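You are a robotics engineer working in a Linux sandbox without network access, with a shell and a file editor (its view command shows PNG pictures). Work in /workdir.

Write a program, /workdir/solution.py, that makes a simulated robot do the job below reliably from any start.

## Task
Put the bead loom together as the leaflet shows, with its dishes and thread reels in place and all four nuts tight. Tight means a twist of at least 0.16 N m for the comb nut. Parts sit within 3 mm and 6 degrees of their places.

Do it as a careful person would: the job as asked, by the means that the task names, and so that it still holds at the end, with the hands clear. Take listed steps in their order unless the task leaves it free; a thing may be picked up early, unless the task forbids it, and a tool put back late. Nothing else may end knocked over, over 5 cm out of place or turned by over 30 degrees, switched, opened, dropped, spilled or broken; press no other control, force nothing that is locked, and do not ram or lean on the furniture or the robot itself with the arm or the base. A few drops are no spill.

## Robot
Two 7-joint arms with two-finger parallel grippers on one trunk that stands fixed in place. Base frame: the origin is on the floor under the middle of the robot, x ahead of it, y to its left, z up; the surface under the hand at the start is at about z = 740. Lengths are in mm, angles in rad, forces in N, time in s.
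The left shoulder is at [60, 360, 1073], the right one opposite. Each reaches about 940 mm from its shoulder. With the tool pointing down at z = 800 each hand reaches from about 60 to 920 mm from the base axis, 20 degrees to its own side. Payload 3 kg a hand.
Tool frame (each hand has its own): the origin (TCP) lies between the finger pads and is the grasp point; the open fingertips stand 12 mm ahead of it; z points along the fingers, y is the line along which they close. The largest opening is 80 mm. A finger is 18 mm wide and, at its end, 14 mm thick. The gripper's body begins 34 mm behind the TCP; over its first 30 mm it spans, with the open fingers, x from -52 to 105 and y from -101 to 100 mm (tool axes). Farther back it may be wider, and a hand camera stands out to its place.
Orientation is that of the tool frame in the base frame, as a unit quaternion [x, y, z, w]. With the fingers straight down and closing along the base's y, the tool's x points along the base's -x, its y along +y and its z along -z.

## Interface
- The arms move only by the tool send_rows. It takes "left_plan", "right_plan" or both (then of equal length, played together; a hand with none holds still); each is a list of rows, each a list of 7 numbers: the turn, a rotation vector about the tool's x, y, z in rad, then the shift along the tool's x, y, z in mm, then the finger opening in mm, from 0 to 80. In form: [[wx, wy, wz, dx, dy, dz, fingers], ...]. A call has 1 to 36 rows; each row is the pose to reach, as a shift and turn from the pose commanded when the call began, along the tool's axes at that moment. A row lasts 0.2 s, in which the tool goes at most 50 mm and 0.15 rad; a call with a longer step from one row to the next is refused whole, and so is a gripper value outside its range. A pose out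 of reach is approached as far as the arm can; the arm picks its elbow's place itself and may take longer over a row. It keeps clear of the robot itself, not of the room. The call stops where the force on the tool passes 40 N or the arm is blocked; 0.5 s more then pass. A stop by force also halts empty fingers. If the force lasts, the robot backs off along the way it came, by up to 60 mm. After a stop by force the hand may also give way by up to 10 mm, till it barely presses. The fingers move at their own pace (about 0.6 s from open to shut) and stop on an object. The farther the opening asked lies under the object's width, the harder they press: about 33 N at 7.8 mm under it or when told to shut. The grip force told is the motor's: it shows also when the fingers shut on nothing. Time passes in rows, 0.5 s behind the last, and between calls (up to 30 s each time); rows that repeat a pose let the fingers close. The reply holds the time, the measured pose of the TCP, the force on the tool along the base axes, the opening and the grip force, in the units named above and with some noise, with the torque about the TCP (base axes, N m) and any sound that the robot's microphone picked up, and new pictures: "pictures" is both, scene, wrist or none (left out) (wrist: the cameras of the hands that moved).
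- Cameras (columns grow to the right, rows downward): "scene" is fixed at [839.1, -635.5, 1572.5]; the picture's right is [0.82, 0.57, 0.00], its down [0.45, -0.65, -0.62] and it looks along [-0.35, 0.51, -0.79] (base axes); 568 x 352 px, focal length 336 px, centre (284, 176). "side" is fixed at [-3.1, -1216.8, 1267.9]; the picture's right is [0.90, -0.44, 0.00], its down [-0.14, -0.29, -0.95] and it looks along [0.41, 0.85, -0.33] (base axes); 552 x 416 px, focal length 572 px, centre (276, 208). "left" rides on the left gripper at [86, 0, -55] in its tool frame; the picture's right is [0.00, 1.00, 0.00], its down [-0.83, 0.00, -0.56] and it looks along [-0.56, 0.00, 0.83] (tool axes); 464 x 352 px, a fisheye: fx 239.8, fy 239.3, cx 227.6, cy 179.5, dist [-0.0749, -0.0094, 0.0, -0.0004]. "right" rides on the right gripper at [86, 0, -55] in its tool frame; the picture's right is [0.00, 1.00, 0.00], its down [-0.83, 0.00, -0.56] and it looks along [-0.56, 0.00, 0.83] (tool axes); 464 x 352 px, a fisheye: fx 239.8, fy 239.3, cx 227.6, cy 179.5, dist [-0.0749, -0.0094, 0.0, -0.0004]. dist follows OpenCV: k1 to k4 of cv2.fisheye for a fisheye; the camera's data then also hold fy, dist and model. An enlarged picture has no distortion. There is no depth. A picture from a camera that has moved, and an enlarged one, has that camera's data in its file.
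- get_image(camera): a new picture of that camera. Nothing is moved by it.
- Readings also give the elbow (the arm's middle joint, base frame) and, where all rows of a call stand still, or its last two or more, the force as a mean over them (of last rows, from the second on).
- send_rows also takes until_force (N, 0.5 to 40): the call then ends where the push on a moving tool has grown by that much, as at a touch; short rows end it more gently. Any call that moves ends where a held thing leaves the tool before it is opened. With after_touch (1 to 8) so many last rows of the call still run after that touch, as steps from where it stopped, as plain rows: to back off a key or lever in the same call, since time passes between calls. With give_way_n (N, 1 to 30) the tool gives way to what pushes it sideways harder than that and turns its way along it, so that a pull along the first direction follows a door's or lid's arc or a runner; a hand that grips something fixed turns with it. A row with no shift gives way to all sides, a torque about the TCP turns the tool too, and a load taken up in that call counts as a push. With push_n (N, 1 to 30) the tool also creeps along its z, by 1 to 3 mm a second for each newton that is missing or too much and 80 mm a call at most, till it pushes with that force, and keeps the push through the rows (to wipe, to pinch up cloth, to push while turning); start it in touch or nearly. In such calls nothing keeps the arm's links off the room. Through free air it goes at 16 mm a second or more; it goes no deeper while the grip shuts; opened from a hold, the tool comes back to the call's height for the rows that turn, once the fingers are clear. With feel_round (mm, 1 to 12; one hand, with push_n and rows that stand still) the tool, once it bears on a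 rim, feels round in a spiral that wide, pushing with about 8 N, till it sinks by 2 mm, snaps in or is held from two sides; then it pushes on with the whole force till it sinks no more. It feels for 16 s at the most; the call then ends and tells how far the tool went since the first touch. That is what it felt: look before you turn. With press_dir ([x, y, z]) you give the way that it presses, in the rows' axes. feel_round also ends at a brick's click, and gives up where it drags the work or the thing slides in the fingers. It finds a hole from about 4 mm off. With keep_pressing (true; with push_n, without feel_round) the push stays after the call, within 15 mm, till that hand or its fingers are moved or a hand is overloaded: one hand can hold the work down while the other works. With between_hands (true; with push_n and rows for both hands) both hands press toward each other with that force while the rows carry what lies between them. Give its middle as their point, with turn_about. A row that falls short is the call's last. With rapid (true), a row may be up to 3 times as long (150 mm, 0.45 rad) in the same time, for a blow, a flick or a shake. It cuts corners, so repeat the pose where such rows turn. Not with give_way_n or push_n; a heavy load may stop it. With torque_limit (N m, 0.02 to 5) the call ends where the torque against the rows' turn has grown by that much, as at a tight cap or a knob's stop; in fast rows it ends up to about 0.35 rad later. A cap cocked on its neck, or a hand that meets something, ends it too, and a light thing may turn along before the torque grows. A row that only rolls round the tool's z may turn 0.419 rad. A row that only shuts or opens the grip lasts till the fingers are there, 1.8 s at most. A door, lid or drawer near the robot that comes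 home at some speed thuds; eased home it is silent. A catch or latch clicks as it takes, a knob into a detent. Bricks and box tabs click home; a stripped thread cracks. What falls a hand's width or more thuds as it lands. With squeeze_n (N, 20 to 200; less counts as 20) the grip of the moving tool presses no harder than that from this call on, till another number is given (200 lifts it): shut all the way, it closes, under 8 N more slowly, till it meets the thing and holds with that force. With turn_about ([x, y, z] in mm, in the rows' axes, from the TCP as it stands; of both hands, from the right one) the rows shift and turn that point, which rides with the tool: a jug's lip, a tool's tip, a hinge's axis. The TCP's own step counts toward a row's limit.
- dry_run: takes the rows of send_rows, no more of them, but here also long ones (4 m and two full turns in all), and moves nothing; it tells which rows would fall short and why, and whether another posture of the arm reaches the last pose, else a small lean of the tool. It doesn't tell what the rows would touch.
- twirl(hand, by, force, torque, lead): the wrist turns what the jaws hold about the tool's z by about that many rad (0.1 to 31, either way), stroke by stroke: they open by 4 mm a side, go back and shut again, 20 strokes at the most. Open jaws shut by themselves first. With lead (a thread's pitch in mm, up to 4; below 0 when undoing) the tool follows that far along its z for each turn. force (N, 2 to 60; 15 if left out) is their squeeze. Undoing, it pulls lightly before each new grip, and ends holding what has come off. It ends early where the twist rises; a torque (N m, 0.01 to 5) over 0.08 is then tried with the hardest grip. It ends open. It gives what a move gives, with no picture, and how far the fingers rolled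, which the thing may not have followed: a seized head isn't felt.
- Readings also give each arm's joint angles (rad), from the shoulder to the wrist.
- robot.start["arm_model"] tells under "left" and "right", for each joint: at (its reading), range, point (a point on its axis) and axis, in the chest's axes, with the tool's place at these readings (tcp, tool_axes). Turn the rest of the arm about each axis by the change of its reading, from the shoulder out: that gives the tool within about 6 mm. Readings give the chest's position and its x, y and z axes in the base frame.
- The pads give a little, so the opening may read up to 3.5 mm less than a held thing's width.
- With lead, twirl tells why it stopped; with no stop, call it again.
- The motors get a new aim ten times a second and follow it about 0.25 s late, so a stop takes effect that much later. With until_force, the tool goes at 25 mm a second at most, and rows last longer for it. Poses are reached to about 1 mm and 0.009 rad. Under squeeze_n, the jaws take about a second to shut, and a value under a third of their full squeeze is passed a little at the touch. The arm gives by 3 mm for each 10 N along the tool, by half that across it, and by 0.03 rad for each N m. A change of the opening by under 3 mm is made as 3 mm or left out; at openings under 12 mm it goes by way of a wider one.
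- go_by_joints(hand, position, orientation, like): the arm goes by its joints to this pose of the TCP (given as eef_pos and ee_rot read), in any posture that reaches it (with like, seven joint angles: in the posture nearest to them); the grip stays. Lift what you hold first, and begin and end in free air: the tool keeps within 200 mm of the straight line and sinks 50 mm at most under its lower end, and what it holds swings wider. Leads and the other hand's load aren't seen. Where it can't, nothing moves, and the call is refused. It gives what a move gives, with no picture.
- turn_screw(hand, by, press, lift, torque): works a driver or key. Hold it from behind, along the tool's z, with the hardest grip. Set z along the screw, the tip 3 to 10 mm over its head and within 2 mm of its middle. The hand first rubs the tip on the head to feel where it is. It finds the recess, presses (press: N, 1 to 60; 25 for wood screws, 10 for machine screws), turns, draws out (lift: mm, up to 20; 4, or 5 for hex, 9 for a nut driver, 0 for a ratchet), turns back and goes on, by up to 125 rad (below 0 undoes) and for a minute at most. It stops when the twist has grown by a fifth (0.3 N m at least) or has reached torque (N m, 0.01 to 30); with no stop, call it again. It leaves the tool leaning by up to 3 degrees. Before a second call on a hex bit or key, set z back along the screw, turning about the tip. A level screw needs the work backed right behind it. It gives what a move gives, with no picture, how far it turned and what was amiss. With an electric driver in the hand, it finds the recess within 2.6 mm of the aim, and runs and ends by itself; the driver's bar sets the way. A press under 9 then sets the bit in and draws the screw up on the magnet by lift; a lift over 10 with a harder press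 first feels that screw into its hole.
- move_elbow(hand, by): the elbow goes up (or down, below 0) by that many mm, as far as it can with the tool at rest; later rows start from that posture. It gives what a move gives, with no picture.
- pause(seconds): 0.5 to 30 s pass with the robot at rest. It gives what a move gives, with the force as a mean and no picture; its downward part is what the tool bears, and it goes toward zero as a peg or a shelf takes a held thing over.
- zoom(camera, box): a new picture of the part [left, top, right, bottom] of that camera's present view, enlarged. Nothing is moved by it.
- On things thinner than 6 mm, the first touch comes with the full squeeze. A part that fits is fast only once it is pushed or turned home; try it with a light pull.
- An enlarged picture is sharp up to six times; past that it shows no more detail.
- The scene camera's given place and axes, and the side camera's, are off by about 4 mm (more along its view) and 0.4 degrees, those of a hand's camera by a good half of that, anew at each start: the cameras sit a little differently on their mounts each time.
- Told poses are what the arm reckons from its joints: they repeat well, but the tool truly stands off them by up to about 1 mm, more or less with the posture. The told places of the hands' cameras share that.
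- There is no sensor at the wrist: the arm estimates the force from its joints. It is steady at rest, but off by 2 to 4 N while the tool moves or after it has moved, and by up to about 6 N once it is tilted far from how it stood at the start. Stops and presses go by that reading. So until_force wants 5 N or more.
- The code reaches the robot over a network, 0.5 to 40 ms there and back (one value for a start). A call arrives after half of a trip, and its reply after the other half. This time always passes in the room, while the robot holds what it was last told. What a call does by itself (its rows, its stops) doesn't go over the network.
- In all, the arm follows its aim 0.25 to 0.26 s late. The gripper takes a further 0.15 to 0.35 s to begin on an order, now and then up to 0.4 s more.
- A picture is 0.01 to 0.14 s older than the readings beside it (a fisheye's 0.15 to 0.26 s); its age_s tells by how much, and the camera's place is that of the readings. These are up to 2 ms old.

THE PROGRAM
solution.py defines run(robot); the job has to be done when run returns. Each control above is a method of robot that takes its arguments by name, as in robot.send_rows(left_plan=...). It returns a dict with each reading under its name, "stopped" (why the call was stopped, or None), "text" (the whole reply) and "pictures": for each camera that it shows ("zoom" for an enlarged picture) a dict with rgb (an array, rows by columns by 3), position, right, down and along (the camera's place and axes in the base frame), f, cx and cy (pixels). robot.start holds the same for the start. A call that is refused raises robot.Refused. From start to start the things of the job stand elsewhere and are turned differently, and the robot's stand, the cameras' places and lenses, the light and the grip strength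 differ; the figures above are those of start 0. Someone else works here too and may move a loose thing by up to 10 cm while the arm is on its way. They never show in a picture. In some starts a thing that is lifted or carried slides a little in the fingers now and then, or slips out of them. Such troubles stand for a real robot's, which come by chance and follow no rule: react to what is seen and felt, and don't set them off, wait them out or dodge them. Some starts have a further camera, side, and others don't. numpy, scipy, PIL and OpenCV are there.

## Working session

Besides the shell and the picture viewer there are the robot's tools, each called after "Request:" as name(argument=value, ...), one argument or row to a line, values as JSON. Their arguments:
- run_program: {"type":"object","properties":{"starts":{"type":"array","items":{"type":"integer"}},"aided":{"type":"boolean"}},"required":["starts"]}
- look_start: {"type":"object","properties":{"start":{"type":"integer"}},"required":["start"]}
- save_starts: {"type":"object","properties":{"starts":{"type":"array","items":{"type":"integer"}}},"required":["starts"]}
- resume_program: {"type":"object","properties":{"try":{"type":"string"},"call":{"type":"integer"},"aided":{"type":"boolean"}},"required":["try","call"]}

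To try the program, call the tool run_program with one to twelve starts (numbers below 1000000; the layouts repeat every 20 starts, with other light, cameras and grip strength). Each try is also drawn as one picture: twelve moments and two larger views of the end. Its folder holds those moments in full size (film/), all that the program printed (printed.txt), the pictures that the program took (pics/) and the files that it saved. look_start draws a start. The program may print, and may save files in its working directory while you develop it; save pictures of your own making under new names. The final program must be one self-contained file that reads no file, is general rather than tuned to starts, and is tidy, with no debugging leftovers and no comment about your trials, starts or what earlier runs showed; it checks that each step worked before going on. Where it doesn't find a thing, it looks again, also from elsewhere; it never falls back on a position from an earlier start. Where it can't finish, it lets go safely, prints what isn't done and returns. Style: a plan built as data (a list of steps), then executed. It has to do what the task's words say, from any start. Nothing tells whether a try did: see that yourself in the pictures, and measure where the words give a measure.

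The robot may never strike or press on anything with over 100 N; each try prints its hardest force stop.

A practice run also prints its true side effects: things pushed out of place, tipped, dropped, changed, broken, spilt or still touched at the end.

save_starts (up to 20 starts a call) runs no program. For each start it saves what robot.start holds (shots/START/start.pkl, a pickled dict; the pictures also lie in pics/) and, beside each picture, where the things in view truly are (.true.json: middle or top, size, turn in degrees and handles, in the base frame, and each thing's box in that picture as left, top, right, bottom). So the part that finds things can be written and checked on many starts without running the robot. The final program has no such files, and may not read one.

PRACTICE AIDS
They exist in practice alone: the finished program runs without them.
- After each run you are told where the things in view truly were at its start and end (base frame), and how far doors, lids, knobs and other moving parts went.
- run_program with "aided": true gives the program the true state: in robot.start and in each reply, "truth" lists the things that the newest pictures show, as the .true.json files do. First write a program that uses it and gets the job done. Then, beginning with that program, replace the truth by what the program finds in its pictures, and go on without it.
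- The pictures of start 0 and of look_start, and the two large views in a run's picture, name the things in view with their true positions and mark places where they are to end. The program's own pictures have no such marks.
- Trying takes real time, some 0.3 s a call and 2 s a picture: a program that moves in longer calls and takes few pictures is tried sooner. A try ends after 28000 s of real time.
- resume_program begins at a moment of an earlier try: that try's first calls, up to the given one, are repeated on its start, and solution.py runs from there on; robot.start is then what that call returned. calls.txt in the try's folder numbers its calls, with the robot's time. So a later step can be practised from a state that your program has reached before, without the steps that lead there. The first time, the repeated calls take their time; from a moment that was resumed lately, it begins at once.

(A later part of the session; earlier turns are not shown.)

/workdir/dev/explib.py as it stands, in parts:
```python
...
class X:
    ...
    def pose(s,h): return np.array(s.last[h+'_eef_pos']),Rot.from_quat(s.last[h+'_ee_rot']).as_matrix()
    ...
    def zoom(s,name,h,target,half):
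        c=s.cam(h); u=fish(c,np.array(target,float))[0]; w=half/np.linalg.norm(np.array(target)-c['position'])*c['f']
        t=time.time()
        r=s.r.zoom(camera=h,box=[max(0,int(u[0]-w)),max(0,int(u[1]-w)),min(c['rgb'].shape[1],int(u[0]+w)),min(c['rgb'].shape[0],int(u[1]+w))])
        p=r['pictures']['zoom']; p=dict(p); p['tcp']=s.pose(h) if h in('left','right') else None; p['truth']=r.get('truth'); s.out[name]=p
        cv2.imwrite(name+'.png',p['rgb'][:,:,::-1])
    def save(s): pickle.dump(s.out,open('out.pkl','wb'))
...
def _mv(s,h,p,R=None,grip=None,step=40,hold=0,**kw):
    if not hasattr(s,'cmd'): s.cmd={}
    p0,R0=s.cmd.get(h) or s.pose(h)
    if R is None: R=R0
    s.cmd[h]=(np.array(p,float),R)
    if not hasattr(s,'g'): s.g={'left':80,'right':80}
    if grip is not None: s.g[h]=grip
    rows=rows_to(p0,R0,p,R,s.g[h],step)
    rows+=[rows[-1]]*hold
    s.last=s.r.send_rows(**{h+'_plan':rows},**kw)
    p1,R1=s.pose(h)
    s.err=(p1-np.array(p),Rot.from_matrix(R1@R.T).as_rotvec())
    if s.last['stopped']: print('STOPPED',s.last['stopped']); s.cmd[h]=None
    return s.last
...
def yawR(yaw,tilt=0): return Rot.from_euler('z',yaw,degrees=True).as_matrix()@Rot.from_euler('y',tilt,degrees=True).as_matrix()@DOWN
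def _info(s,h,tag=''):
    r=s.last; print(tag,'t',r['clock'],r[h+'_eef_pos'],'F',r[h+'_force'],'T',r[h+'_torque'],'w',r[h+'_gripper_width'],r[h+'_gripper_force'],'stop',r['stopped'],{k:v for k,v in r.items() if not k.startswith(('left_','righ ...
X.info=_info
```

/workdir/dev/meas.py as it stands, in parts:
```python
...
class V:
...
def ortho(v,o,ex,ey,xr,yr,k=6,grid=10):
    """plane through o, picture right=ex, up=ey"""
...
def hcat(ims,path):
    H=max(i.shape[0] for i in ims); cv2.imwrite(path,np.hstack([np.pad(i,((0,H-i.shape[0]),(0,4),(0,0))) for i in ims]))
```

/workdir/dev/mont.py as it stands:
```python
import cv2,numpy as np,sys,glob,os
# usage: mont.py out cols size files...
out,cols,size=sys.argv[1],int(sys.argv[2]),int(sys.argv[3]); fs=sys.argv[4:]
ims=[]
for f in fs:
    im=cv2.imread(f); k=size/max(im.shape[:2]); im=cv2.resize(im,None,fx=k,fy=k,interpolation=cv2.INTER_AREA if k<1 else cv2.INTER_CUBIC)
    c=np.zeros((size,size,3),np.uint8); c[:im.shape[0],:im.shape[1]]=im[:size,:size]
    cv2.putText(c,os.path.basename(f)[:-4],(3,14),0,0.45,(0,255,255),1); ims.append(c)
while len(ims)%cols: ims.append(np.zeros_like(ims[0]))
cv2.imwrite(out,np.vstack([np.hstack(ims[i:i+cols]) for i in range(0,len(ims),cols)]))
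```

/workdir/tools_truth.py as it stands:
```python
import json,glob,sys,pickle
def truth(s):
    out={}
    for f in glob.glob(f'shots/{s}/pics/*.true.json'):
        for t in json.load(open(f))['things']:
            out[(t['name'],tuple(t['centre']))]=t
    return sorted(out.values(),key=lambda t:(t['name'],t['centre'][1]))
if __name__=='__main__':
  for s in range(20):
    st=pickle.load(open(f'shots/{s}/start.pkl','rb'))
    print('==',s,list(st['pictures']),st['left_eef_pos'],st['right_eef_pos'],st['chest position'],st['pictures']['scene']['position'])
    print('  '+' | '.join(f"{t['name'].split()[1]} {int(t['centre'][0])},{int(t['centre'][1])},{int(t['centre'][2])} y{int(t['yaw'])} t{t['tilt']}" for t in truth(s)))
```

Request:
run_program(
  starts=[0],
  aided=true,
)

```text
start 0: the program ran to its end; ended at 83 s after 54 calls; force stops 0; side effects: loom roller is still touched; picture: runs/006_start0/film.png
truly, at the start (base frame, mm): loom cheek middle [630.0, 153.0, 808.0], turned -90.0 degrees; loom cheek middle [630.0, 253.0, 808.0], turned -90.0 degrees; loom cheek middle [630.0, -282.0, 808.0], turned 90.0 degrees; loom cheek middle [630.0, -382.0, 808.0], turned 90.0 degrees; warp roller middle [475.0, 190.0, 772.0], turned 90.0 degrees; warp comb middle [475.0, 130.0, 768.0], turned -90.0 degrees; bead dish middle [384.0, -47.0, 759.0], turned -101.0 degrees; thread reel middle [505.0, -364.0, 768.0], turned 125.0 degrees; warp roller middle [475.0, -320.0, 772.0], turned 90.0 degrees; warp comb middle [475.0, -260.0, 768.0], turned -90.0 degrees; bead dish middle [672.0, -337.0, 763.0], turned -93.0 degrees; thread reel middle [591.0, 237.0, 768.0], turned 148.0 degrees; comb nut middle [535.0, 245.0, 759.0], turned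 -44.0 degrees; comb nut middle [396.0, 282.0, 759.0], turned 30.0 degrees; comb nut middle [427.0, -444.0, 751.0], turned 17.0 degrees; comb nut middle [649.0, -464.0, 747.0], turned -150.0 degrees
truly, at the end (base frame, mm): loom cheek middle [630.0, 153.0, 808.0], turned -90.0 degrees; loom cheek middle [630.0, 253.0, 808.0], turned -90.0 degrees; loom cheek middle [552.0, -194.0, 812.0], turned 90.0 degrees; loom cheek middle [636.0, -194.0, 812.0], turned 90.0 degrees; warp roller middle [475.0, 190.0, 772.0], turned 90.0 degrees; warp comb middle [475.0, 130.0, 768.0], turned -90.0 degrees; bead dish middle [384.0, -47.0, 759.0], turned -101.0 degrees; thread reel middle [505.0, -364.0, 768.0], turned 125.0 degrees; warp roller middle [595.0, -208.0, 900.0], turned 90.0 degrees; warp comb middle [475.0, -260.0, 768.0], turned -90.0 degrees; bead dish middle [672.0, -337.0, 763.0], turned -93.0 degrees; thread reel middle [591.0, 237.0, 768.0], turned 148.0 degrees; comb nut middle [535.0, 245.0, 759.0], turned -44.0 degrees; comb nut middle [396.0, 282.0, 759.0], turned 30.0 degrees; comb nut middle [427.0, -444.0, 751.0], turned 18.0 degrees; comb nut middle [649.0, -464.0, 747.0], turned -150.0 degrees
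out the tool's z of": [4.363, -2.094]}
above t 59.2 [633.8, -182.4, 851.7] F [2.6, 0.6, 0.4] T [-0.05, 0.14, 0.02] w 12.0 33.5 stop None {"right joints allow a turn about the tool's z of": [3.84, -2.967]}
STOPPED stopped in row 5 (right hand): the force on the tool changed by as much as was asked; the commanded pose now lies on the row's line, as far along as the tool got
insert t 60.7 [634.8, -181.9, 849.2] F [2.7, 0.3, 0.8] T [-0.11, 0.2, 0.1] w 12.0 33.0 stop stopped in row 5 (right hand): the force on the tool changed by as much as was asked; the commanded pose now lies on the row's line, as far along as the tool got {"right joints allow a turn about the tool's z of": [3.84, -2.967], 'stopped in row 5 (right hand)': "the force on the tool changed by as much as was asked; the commanded pose now lies on the row's line, as far along as the tool got"}
.0], [0.0, 1.0, 0.0], [0.0, 0.0, 1.0]]
stopped in row 5 (right hand): the force on the tool changed by as much as was asked; the commanded pose now lies on the row's line, as far along as the tool got
feel t 66.7 [636.7, -184.5, 833.1] F [1.8, 1.2, 0.8] T [-0.18, 0.18, 0.01] w 12.0 33.1 stop stopped in row 5 (right hand): it sank and bears again, or is held from two sides; the commanded pose is now the measured one {"right joints allow a turn about the tool's z of": [4.014, -2.967], 'the right tool went since the first touch': [1.8, -2.5, -16.1], 'stopped in row 5 (right hand)': 'it sank and bears again, or is held from two sides; the commanded pose is now the measured one'}
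open t 67.8 [636.7, -184.6, 833.1] F [1.9, 1.0, 0.9] T [-0.16, 0.22, 0.02] w 26.0 0.0 stop None {"right joints allow a turn about the tool's z of": [4.014, -2.967]}
[{'name': 'loom cheek', 'centre': [552.0, -194.0, 812.0], 'size': [55.0, 12.0, 104.0], 'yaw': 90.0, 'tilt': 0, 'foot_top_z': [760.0, 864.0]}, {'name': 'loom cheek', 'centre': [636.0, -194.0, 812.0], 'size': [55.0, 12.0, 104.0], 'yaw': 90.0, 'tilt': 0, 'foot_top_z': [760.0, 864.0]}]
at roller t 77.9 [473.8, -321.7, 772.3] F [1.9, -0.5, 1.9] T [-0.15, 0.23, -0.06] w 40.0 0.1 stop None {"right joints allow a turn about the tool's z of": [2.793, -4.538]}
shut t 79.0 [473.8, -321.6, 772.3] F [1.8, -0.6, 2.1] T [-0.1, 0.24, -0.06] w 22.8 33.6 stop None {"right joints allow a turn about the tool's z of": [2.793, -4.538]}
lift t 81.3 [473.4, -321.4, 900.6] F [1.8, 0.8, -0.5] T [-0.06, 0.21, 0.05] w 22.8 33.1 stop None {"right joints allow a turn about the tool's z of": [1.92, -3.84]}
```

```bash
cd /workdir; sed -i "s/,{k:v for k,v in r.items() if not k.startswith(('left_','right_','chest'))/,{k:v for k,v in r.items() if not k.startswith(('left','right','chest','stopped'))/" dev/explib.py; cd runs/006_start0; cut -c1-170 printed.txt | head -14; python3 ../../dev/mont.py ../../v/b.png 4 440 ch0_pre.png ch0_hand.png ch0_above.png ch1_above.png ch_side.png ch_scene.png roller_hand.png roller_above.png; cd ../../dev; cat > m3.py <<'E'
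from meas import *
o=pickle.load(open('../runs/006_start0/out.pkl','rb'))
ims=[]
a=np.radians(-25.9); ex=[np.sin(-a)*0+np.cos(a),np.sin(a),0]
hcat([ortho(V(o['gs_a']),[420,-330,1000],ex,[0,0,1],(-125,125),(-25,200),3,20),ortho(V(o['gs_b']),[420,-330,1000],ex,[0,0,1],(-125,125),(-25,200),3,20),ortho(V(o['gs2_b']),[420,-330,1000],ex,[0,0,1],(0,80),(-25,60),7,10)],'../v/a.png')
E
python3 m3.py
```

```text
at cheek t 15.8 [629.1, -271.0, 832.6] F [1.7, -0.6, 1.4] T [-0.01, 0.06, 0.1] w 25.6 0.0 stop None {"right joints allow a turn about the tool's z of": [4.189, -2.793]}
shut t 17.1 [629.1, -270.9, 832.7] F [1.6, -0.5, 1.2] T [-0.02, 0.05, 0.11] w 11.2 33.1 stop None {"right joints allow a turn about the tool's z of": [4.189, -2.793]}
lift t 18.8 [629.4, -271.3, 880.6] F [2.4, 0.9, -1.3] T [-0.03, 0.17, -0.11] w 11.2 32.7 stop None {"right joints allow a turn about the tool's z of": [4.189, -2.793]}
above t 22.4 [552.2, -180.8, 857.1] F [2.0, -0.2, 0.0] T [0.07, 0.04, -0.04] w 11.2 32.8 stop None {"right joints allow a turn about the tool's z of": [4.014, -3.142]}
STOPPED stopped in row 13 (right hand): the force on the tool changed by as much as was asked; the commanded pose now lies on the row's line, as far along as the tool got
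insert t 25.6 [552.7, -181.0, 836.5] F [1.5, -0.5, 2.7] T [-0.15, 0.21, -0.04] w 11.2 32.6 stop stopped in row 13 (right hand): the force on the tool changed by as much a
0], [0.0, 1.0, 0.0], [0.0, 0.0, 1.0]]
stopped in row 13 (right hand): the force on the tool changed by as much as was asked; the commanded pose now lies on the row's line, as far along as the tool got
feel t 42.5 [551.0, -181.5, 836.6] F [4.6, 0.7, 6.4] T [0.02, -0.17, -0.17] w 11.2 33.1 stop None {"right joints allow a turn about the tool's z of": [4.014, -3.142], 'th
open t 44.1 [548.9, -182.2, 833.0] F [0.4, 0.3, 1.2] T [-0.09, -0.05, -0.05] w 26.4 0.0 stop None {"right joints allow a turn about the tool's z of": [4.014, -3.142]}
[{'name': 'loom cheek', 'centre': [552.0, -194.0, 812.0], 'size': [55.0, 12.0, 104.0], 'yaw': 90.0, 'tilt': 0, 'foot_top_z': [760.0, 864.0]}, {'name': 'loom cheek', 'cent
at cheek t 52.4 [624.2, -372.4, 828.9] F [2.0, 0.1, 2.5] T [-0.04, 0.21, -0.03] w 26.4 0.0 stop None {"right joints allow a turn about the tool's z of": [4.363, -2.793]}
shut t 53.5 [626.3, -372.2, 829.5] F [6.1, 1.0, 1.7] T [-0.28, -0.28, 0.13] w 12.0 32.9 stop None {"right joints allow a turn about the tool's z of": [4.363, -2.793]}
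lift t 55.2 [624.9, -371.8, 876.8] F [2.1, 0.1, -1.3] T [-0.05, 0.17, -0.12] w 12.0 32.7 stop None {"right joints allow a turn about the tool's z of": [4.363, -2.094]}
```

View /workdir/v/b.png

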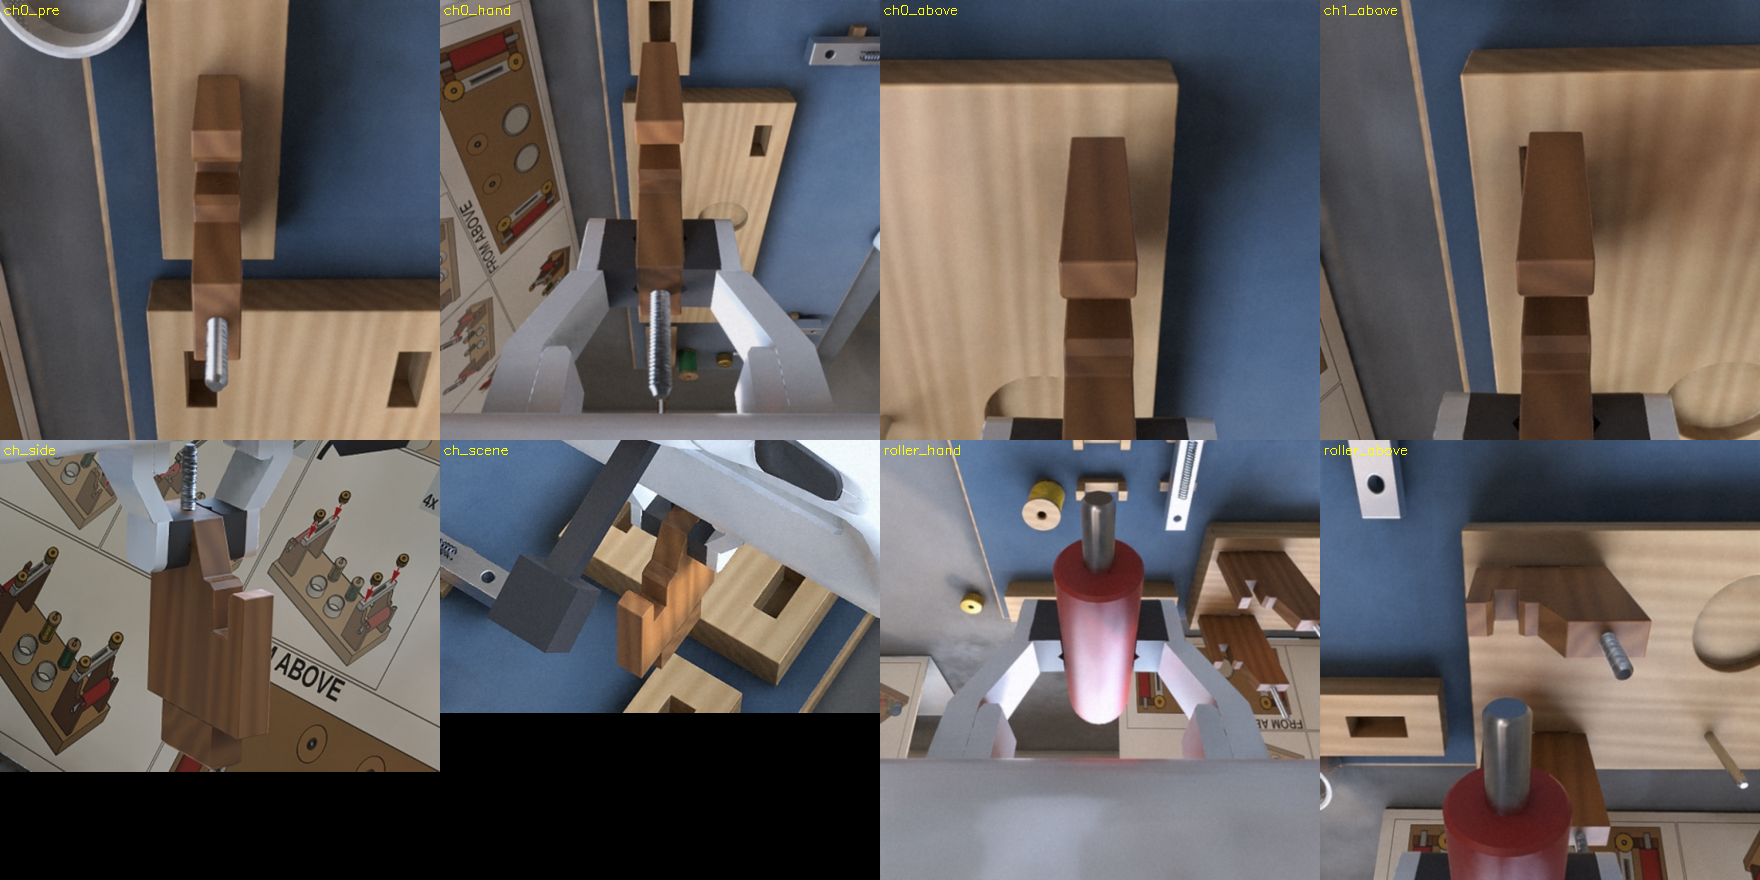

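View /workdir/v/a.png

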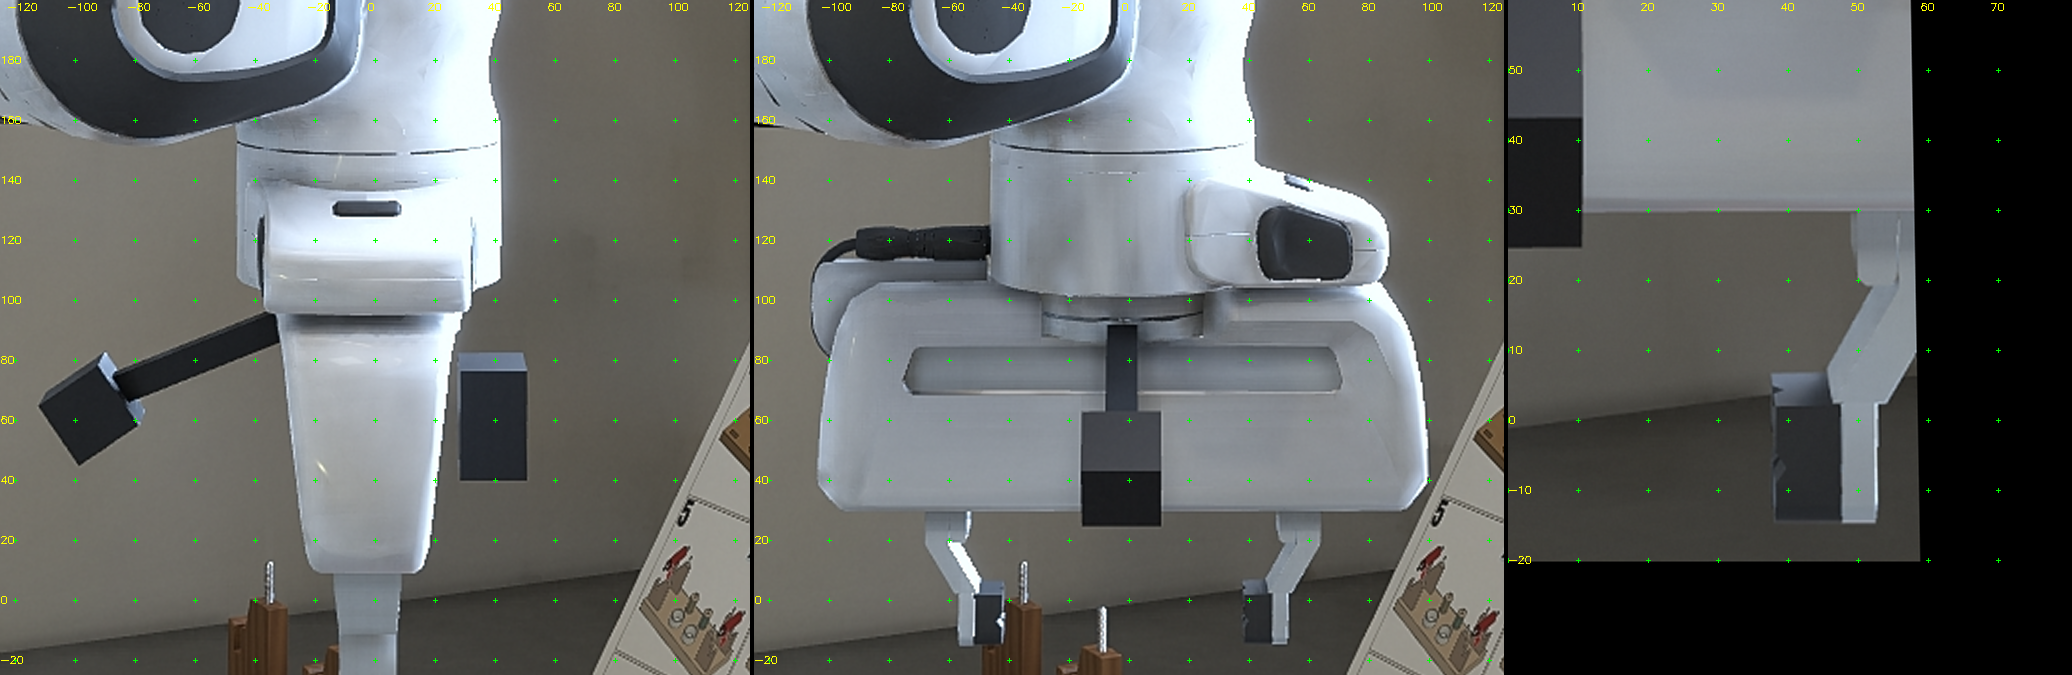

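```bash
cd /workdir; python3 - <<'E'
s=open('dev/explib.py').read()
s=s.replace("    if s.last['stopped']: print('STOPPED',s.last['stopped']); s.cmd[h]=None","    if s.last['stopped'] or (np.linalg.norm(s.err[0])>1.8 and np.linalg.norm(s.last[h+'_force'])<4): s.cmd[h]=None")
s=s.replace("'stop',r['stopped'],","'stop',(r['stopped'] or '')[:140],")
open('dev/explib.py','w').write(s)
E
cat dev/explib.py > solution.py; cat >> solution.py <<'E'
def run(robot):
    np.set_printoptions(precision=3,suppress=True)
    robot.start['pictures']={c:robot.get_image(camera=c)['pictures'][c] for c in('right','scene','side')}
    x=X(robot); h='right'; x.g={'left':80,'right':0}
    Rb=Rot.from_euler('z',-0.18,degrees=True).as_matrix()
    def B(a,b,z): return np.array([594.6,-66.5,0.6])+Rb@[a,b,z]
    def tcp(): return x.pose(h)[0]
    def tr(n): print([(t['centre'],t['yaw'],t['tilt'],t['foot_top_z']) for t in robot.get_image(camera='side')['truth'] if n in t['name'] and t['centre'][1]<0])
    R=yawR(-.18)
    x.mv(h,B(0,-142,840),R,hold=2); x.info(h,'above')
    x.zoom('r_above',h,B(-40,-135,830),40)
    x.mv(h,B(0,-142,807),R,step=2,until_force=6); x.info(h,'insert')
    x.mv(h,tcp(),R,grip=34,hold=2); x.info(h,'open')
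    x.mv(h,B(0,-142,900),R,step=20); tr('roller')
    x.mv(h,B(-120,-195,900),R,grip=30)
    x.mv(h,B(-120,-195,800),R,grip=30,hold=2)
    x.zoom('comb_pre',h,B(-120,-195,770),45)
    x.mv(h,B(-120,-195,769),R,step=10,hold=2); x.info(h,'at comb')
    x.mv(h,B(-120,-195,769),R,grip=0); x.info(h,'shut')
    x.mv(h,B(-120,-195,900),R,step=20,hold=2); x.info(h,'lift')
    x.zoom('comb_hand',h,tcp()+[-20,0,0],45)
    x.zoom('comb_side','side',tcp(),55)
    x.mv(h,B(0,-112,900),R,hold=2)
    x.mv(h,B(0,-112,877),R,hold=2)
    x.zoom('comb_above',h,B(-42,-112,865),22)
    x.mv(h,B(0,-112,846),R,step=2,until_force=6); x.info(h,'insert')
    if tcp()[2]>855:
        x.last=robot.send_rows(right_plan=[[0,0,0,0,0,0,0]]*5,push_n=8,feel_round=3); x.cmd[h]=None; x.info(h,'feel')
    x.mv(h,tcp(),R,grip=24,hold=2); x.info(h,'open')
    x.mv(h,B(0,-112,920),R,step=20,hold=2); tr('comb')
    x.zoom('comb_done',h,B(-20,-112,850),45)
    # nut
    n=np.array([649-.4-1.2,-464-1.5,0])
    x.mv(h,n+[0,0,920],R,grip=40)
    x.mv(h,n+[0,0,800],R,hold=2)
    x.zoom('nut_pre',h,n+[0,0,750],25)
    x.mv(h,n+[0,0,754.5],R,step=10,hold=2); x.info(h,'at nut')
    x.mv(h,n+[0,0,754.5],R,grip=0); x.info(h,'shut')
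    x.mv(h,n+[0,0,920],R,step=20,hold=2); x.info(h,'lift')
    x.zoom('nut_hand',h,tcp()+[0,0,-5],22)
    x.zoom('nut_side','side',tcp(),45)
    x.mv(h,B(-42,-112,920),R,hold=2)
    x.mv(h,B(-42,-112,883),R,hold=2)
    x.zoom('nut_above',h,B(-42,-112,870),25)
    x.mv(h,B(-42,-112,868),R,step=1,until_force=5); x.info(h,'touch')
    x.zoom('nut_touch',h,B(-42,-112,865),25)
    for i in range(5):
        x.last=robot.twirl(hand=h,by=25,force=20,torque=0.2,lead=0.8); x.info(h,'twirl'); print([l for l in x.last['text'].split('\n') if not l.startswith(('left','right_','chest'))]); tr('nut')
        x.zoom(f'nut_tw{i}',h,B(-42,-112,860),25)
    x.save()
E
```

```text
(no output)
```

Request:
resume_program(
  try="006_start0",
  call=53,
  aided=true,
)

```text
start 0: the program ran to its end; ended at 334 s after 54 calls; force stops 1, the hardest at 40 N; side effects: none; picture: runs/007_start0/film.png
truly, at the start (base frame, mm): loom cheek middle [630.0, 153.0, 808.0], turned -90.0 degrees; loom cheek middle [630.0, 253.0, 808.0], turned -90.0 degrees; loom cheek middle [630.0, -282.0, 808.0], turned 90.0 degrees; loom cheek middle [630.0, -382.0, 808.0], turned 90.0 degrees; warp roller middle [475.0, 190.0, 772.0], turned 90.0 degrees; warp comb middle [475.0, 130.0, 768.0], turned -90.0 degrees; bead dish middle [384.0, -47.0, 759.0], turned -101.0 degrees; thread reel middle [505.0, -364.0, 768.0], turned 125.0 degrees; warp roller middle [475.0, -320.0, 772.0], turned 90.0 degrees; warp comb middle [475.0, -260.0, 768.0], turned -90.0 degrees; bead dish middle [672.0, -337.0, 763.0], turned -93.0 degrees; thread reel middle [591.0, 237.0, 768.0], turned 148.0 degrees; comb nut middle [535.0, 245.0, 759.0], turned -44.0 degrees; comb nut middle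 [396.0, 282.0, 759.0], turned 30.0 degrees; comb nut middle [427.0, -444.0, 751.0], turned 17.0 degrees; comb nut middle [649.0, -464.0, 747.0], turned -150.0 degrees
truly, at the end (base frame, mm): loom cheek middle [630.0, 153.0, 808.0], turned -90.0 degrees; loom cheek middle [630.0, 253.0, 808.0], turned -90.0 degrees; loom cheek middle [552.0, -195.0, 812.0], turned 89.0 degrees; loom cheek middle [636.0, -195.0, 812.0], turned 90.0 degrees; warp roller middle [475.0, 190.0, 772.0], turned 90.0 degrees; warp comb middle [475.0, 130.0, 768.0], turned -90.0 degrees; bead dish middle [383.0, -47.0, 759.0], turned -100.0 degrees; thread reel middle [505.0, -364.0, 768.0], turned 125.0 degrees; warp roller middle [594.0, -209.0, 812.0], turned 90.0 degrees; warp comb middle [595.0, -180.0, 851.0], turned -90.0 degrees; bead dish middle [672.0, -337.0, 763.0], turned -93.0 degrees; thread reel middle [591.0, 237.0, 768.0], turned 148.0 degrees; comb nut middle [535.0, 245.0, 759.0], turned -44.0 degrees; comb nut middle [396.0, 282.0, 759.0], turned 30.0 degrees; comb nut middle [427.0, -444.0, 751.0], turned 19.0 degrees; comb nut middle [552.0, -179.0, 861.0], turned 83.0 degrees
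9.9 [552.4, -179.5, 878.5] F [0.6, 1.6, 2.8] T [-0.24, -0.01, 0.07] w 22.0 32.8 stop stopped in row 8 (right hand): the force on the tool changed by as much as was asked; the commanded pose now lies on the row's line, as far  {'stops so far': '1, the hardest at 40 N'}
twirl t 193.5 [552.0, -179.0, 877.9] F [1.9, 0.7, -0.5] T [-0.07, 0.0, 0.14] w 35.2 0.0 stop  {'stops so far': '1, the hardest at 40 N', 'fingers rolled': 17.802, 'strokes': 7}
['clock: 193.5', 'stops so far: 1, the hardest at 40 N', 'fingers rolled: 17.802', 'strokes: 7']
[([427.0, -444.0, 751.0], 18.0, 58, [733.0, 768.0]), ([552.0, -179.0, 864.0], -83.0, 0, [857.0, 871.0])]
twirl t 255.0 [551.0, -180.2, 878.4] F [2.4, 0.6, 1.3] T [-0.09, 0.27, -0.06] w 35.2 0.0 stop  {'stops so far': '1, the hardest at 40 N', 'fingers rolled': 15.708, 'strokes': 6}
['clock: 255.0', 'stops so far: 1, the hardest at 40 N', 'fingers rolled: 15.708', 'strokes: 6']
[([427.0, -444.0, 751.0], 19.0, 58, [733.0, 768.0]), ([552.0, -179.0, 862.0], 96.0, 0, [855.0, 869.0])]
twirl t 305.5 [550.7, -180.6, 877.1] F [2.1, 1.4, 1.0] T [-0.28, 0.25, 0.2] w 35.2 0.0 stop the twist at the wrist rose to the torque asked for {'stops so far': '1, the hardest at 40 N', 'fingers rolled': 7.243, 'strokes': 5}
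['clock: 305.5', 'stops so far: 1, the hardest at 40 N', 'fingers rolled: 7.243', 'strokes: 5', 'stopped: the twist at the wrist rose to the torque asked for']
[([427.0, -444.0, 751.0], 19.0, 58, [733.0, 768.0]), ([552.0, -179.0, 861.0], 85.0, 0, [854.0, 868.0])]
twirl t 319.4 [550.4, -180.5, 877.3] F [2.1, -0.1, -0.4] T [-0.06, 0.14, 0.04] w 35.2 0.0 stop the twist at the wrist rose to the torque asked for {'stops so far': '1, the hardest at 40 N', 'fingers rolled': 0.646, 'strokes': 2}
['clock: 319.4', 'stops so far: 1, the hardest at 40 N', 'fingers rolled: 0.646', 'strokes: 2', 'stopped: the twist at the wrist rose to the torque asked for']
[([427.0, -444.0, 751.0], 19.0, 57, [733.0, 768.0]), ([552.0, -179.0, 861.0], 83.0, 0, [854.0, 868.0])]
twirl t 334.3 [550.2, -180.5, 877.5] F [1.9, 0.0, 0.8] T [0.0, 0.15, -0.06] w 35.2 0.0 stop the twist at the wrist rose to the torque asked for {'stops so far': '1, the hardest at 40 N', 'fingers rolled': 0.925, 'strokes': 2}
['clock: 334.3', 'stops so far: 1, the hardest at 40 N', 'fingers rolled: 0.925', 'strokes: 2', 'stopped: the twist at the wrist rose to the torque asked for']
[([427.0, -444.0, 751.0], 19.0, 57, [733.0, 768.0]), ([552.0, -179.0, 861.0], 83.0, 0, [854.0, 868.0])]
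```

```bash
cd /workdir/runs/007_start0; cut -c1-250 printed.txt | head -16; python3 ../../dev/mont.py ../../v/b.png 4 440 r_above.png comb_pre.png comb_hand.png comb_above.png comb_side.png comb_done.png nut_pre.png nut_hand.png nut_side.png nut_above.png nut_touch.png nut_tw4.png
```

```text
above t 84.6 [593.8, -208.6, 841.0] F [1.6, 1.1, -0.2] T [-0.19, 0.23, 0.19] w 22.8 33.1 stop  {}
insert t 88.6 [593.9, -208.9, 812.2] F [1.2, 0.6, 1.7] T [-0.21, 0.06, 0.14] w 22.8 33.2 stop stopped in row 17 (right hand): the force on the tool changed by as much as was asked; the commanded pose now lies on the row's line, as far {}
open t 89.8 [593.6, -208.3, 812.1] F [1.2, 0.0, 1.4] T [-0.06, 0.06, 0.1] w 33.6 0.0 stop  {}
[([595.0, -208.0, 812.0], 90.0, 90, [800.0, 824.0])]
at comb t 95.8 [473.3, -259.9, 769.5] F [1.7, -0.2, 2.0] T [-0.05, 0.07, 0.1] w 29.6 0.0 stop  {}
shut t 97.0 [473.3, -259.8, 769.5] F [1.9, 0.0, 2.1] T [-0.03, 0.06, 0.09] w 15.6 33.0 stop  {}
lift t 99.3 [473.8, -261.0, 900.7] F [2.4, 1.2, -0.4] T [-0.35, 0.21, -0.03] w 15.2 33.2 stop  {}
insert t 103.6 [595.0, -178.1, 874.3] F [2.0, 0.9, 1.7] T [-0.04, 0.29, -0.04] w 15.6 32.9 stop stopped in row 5 (right hand): the force on the tool changed by as much as was asked; the commanded pose now lies on the row's line, as far  {}
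feel t 112.3 [594.2, -176.5, 868.4] F [2.2, -0.2, 2.4] T [-0.3, 0.22, 0.06] w 15.2 33.2 stop stopped in row 5 (right hand): it sank and bears again, or is held from two sides; the commanded pose is now the measured one {'the right tool went since the
open t 113.5 [594.2, -176.5, 868.8] F [1.7, 0.3, 0.4] T [-0.41, 0.08, 0.03] w 24.4 0.0 stop  {}
[([596.0, -178.0, 866.0], -91.0, 9, [849.0, 883.0]), ([427.0, -444.0, 751.0], 18.0, 59, [733.0, 768.0]), ([649.0, -464.0, 747.0], -150.0, 0, [740.0, 754.0])]
at nut t 120.2 [647.1, -465.2, 763.7] F [2.1, 1.6, 2.7] T [-0.12, 0.34, 0.01] w 40.4 0.1 stop stopped in row 6 (right hand): the force on the tool passed its limit at 40 N (the readings are from after the stop); the commanded pose is  {'stops so far'
shut t 121.4 [649.6, -465.1, 760.9] F [4.1, 3.0, 13.9] T [-0.13, 0.28, -0.04] w 22.0 33.4 stop  {'stops so far': '1, the hardest at 40 N'}
lift t 124.2 [647.5, -466.0, 920.1] F [2.3, 0.0, -1.0] T [-0.16, 0.11, 0.17] w 22.0 33.3 stop  {'stops so far': '1, the hardest at 40 N'}
touch t 129.9 [552.4, -179.5, 878.5] F [0.6, 1.6, 2.8] T [-0.24, -0.01, 0.07] w 22.0 32.8 stop stopped in row 8 (right hand): the force on the tool changed by as much as was asked; the commanded pose now lies on the row's line, as far  {'stops so far
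twirl t 193.5 [552.0, -179.0, 877.9] F [1.9, 0.7, -0.5] T [-0.07, 0.0, 0.14] w 35.2 0.0 stop  {'stops so far': '1, the hardest at 40 N', 'fingers rolled': 17.802, 'strokes': 7}
```

View /workdir/v/b.png

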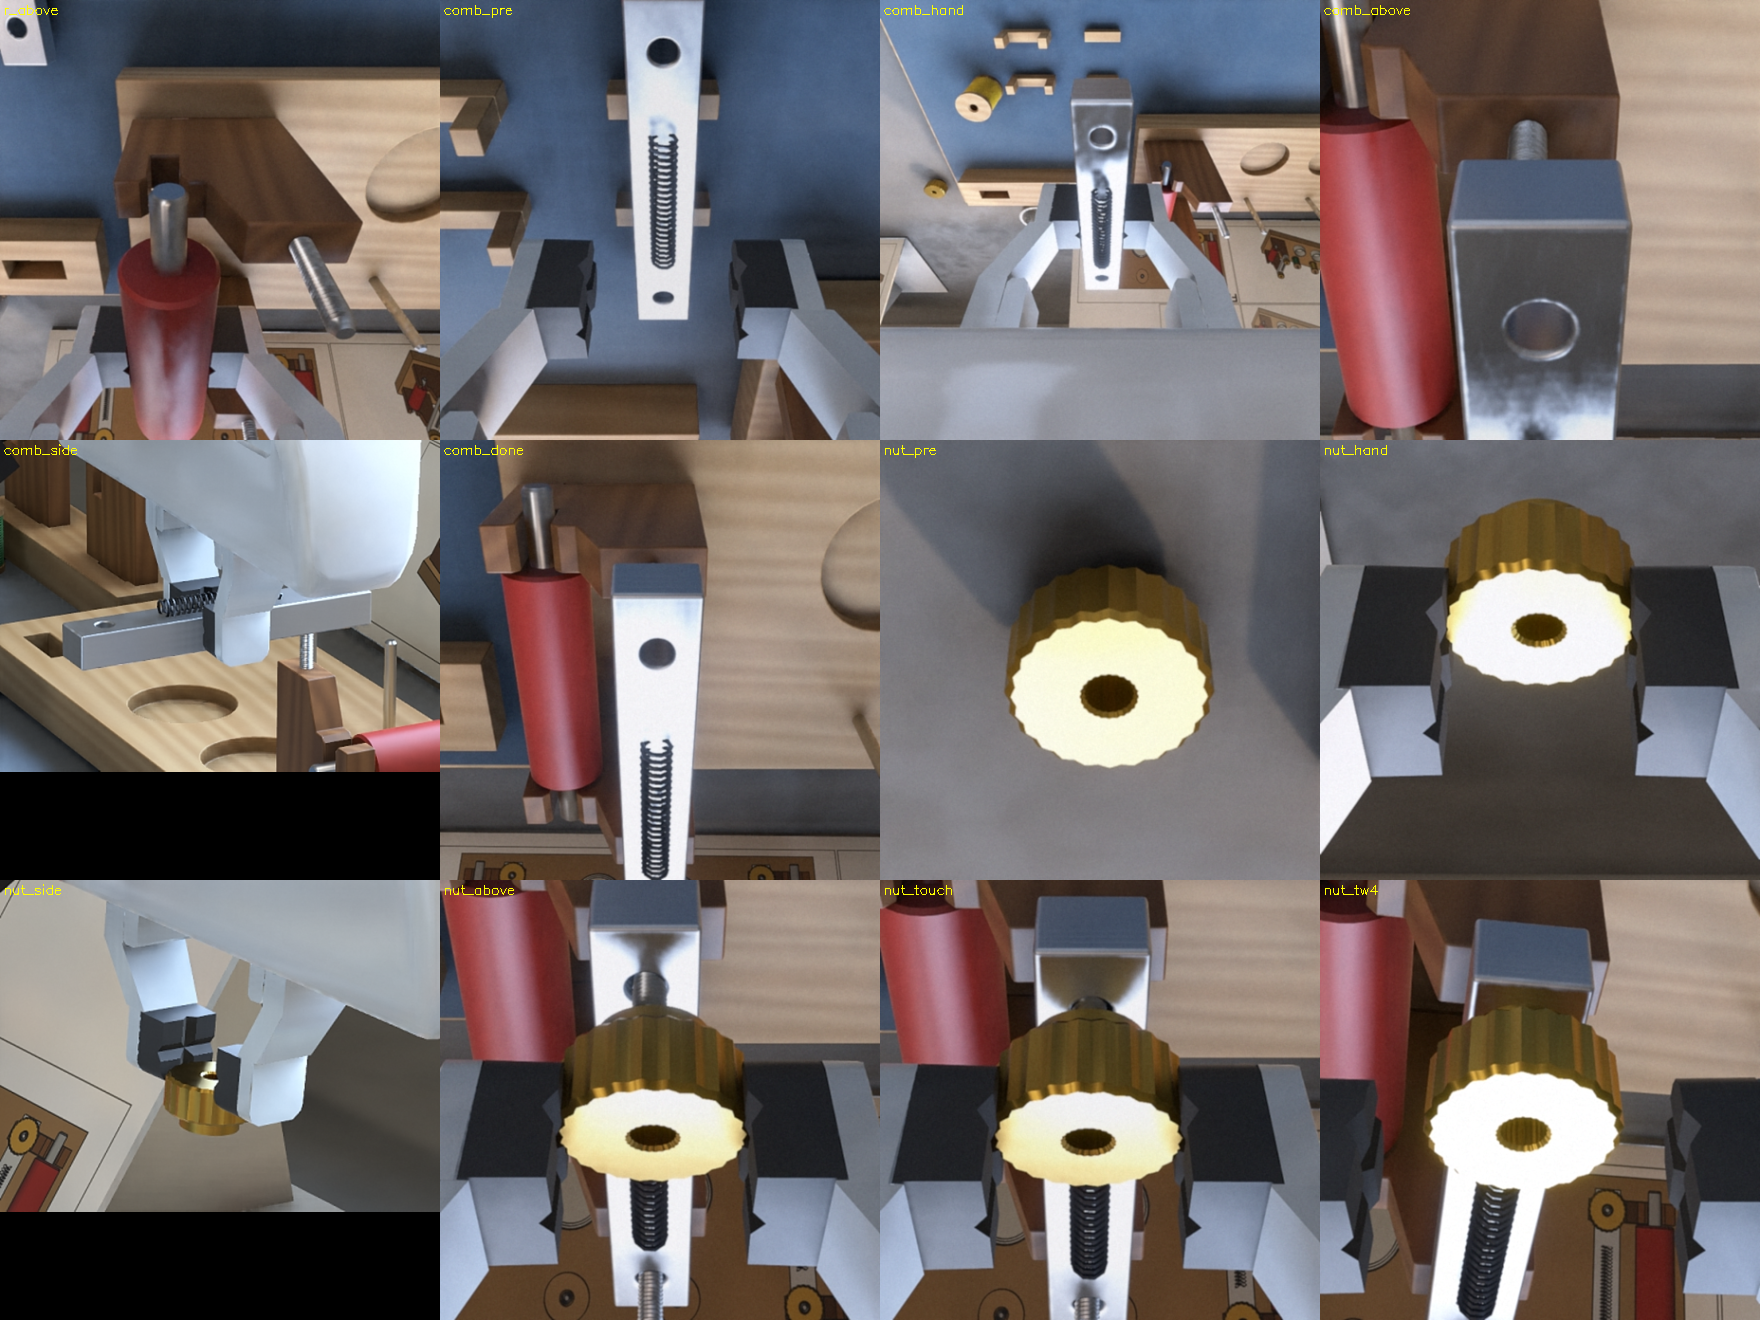

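```bash
cd /workdir/dev; df -h /workdir | tail -1; du -sh ../runs/*; cat > m4.py <<'E'
from meas import *
import sys; sys.path.insert(0,'..')
import os; os.chdir('..')
from tools_truth import truth
def centre(s):
    t=[a['centre'] for a in truth(s) if 'roller' in a['name']]; return np.mean(t,0)*[1,1,0]+[120,0,0]
ims=[]
for s in (0,3,6,9,14,18):
    st=pickle.load(open(f'shots/{s}/start.pkl','rb')); v=V(st['pictures']['scene'])
    ims.append(ortho(v,centre(s)+[0,0,740],[0,-1,0],[1,0,0],(-700,800),(-350,450),0.62,100))
cv2.imwrite('v/a.png',np.vstack([np.hstack(ims[i:i+2]) for i in (0,2,4)]))
E
python3 m4.py
```

```text
/dev/vda        252G  1.6G   80G   2% /
9.6M	../runs/002_start0
32M	../runs/003_start0
15M	../runs/004_start0
40M	../runs/005_start0
23M	../runs/006_start0
27M	../runs/007_start0
```

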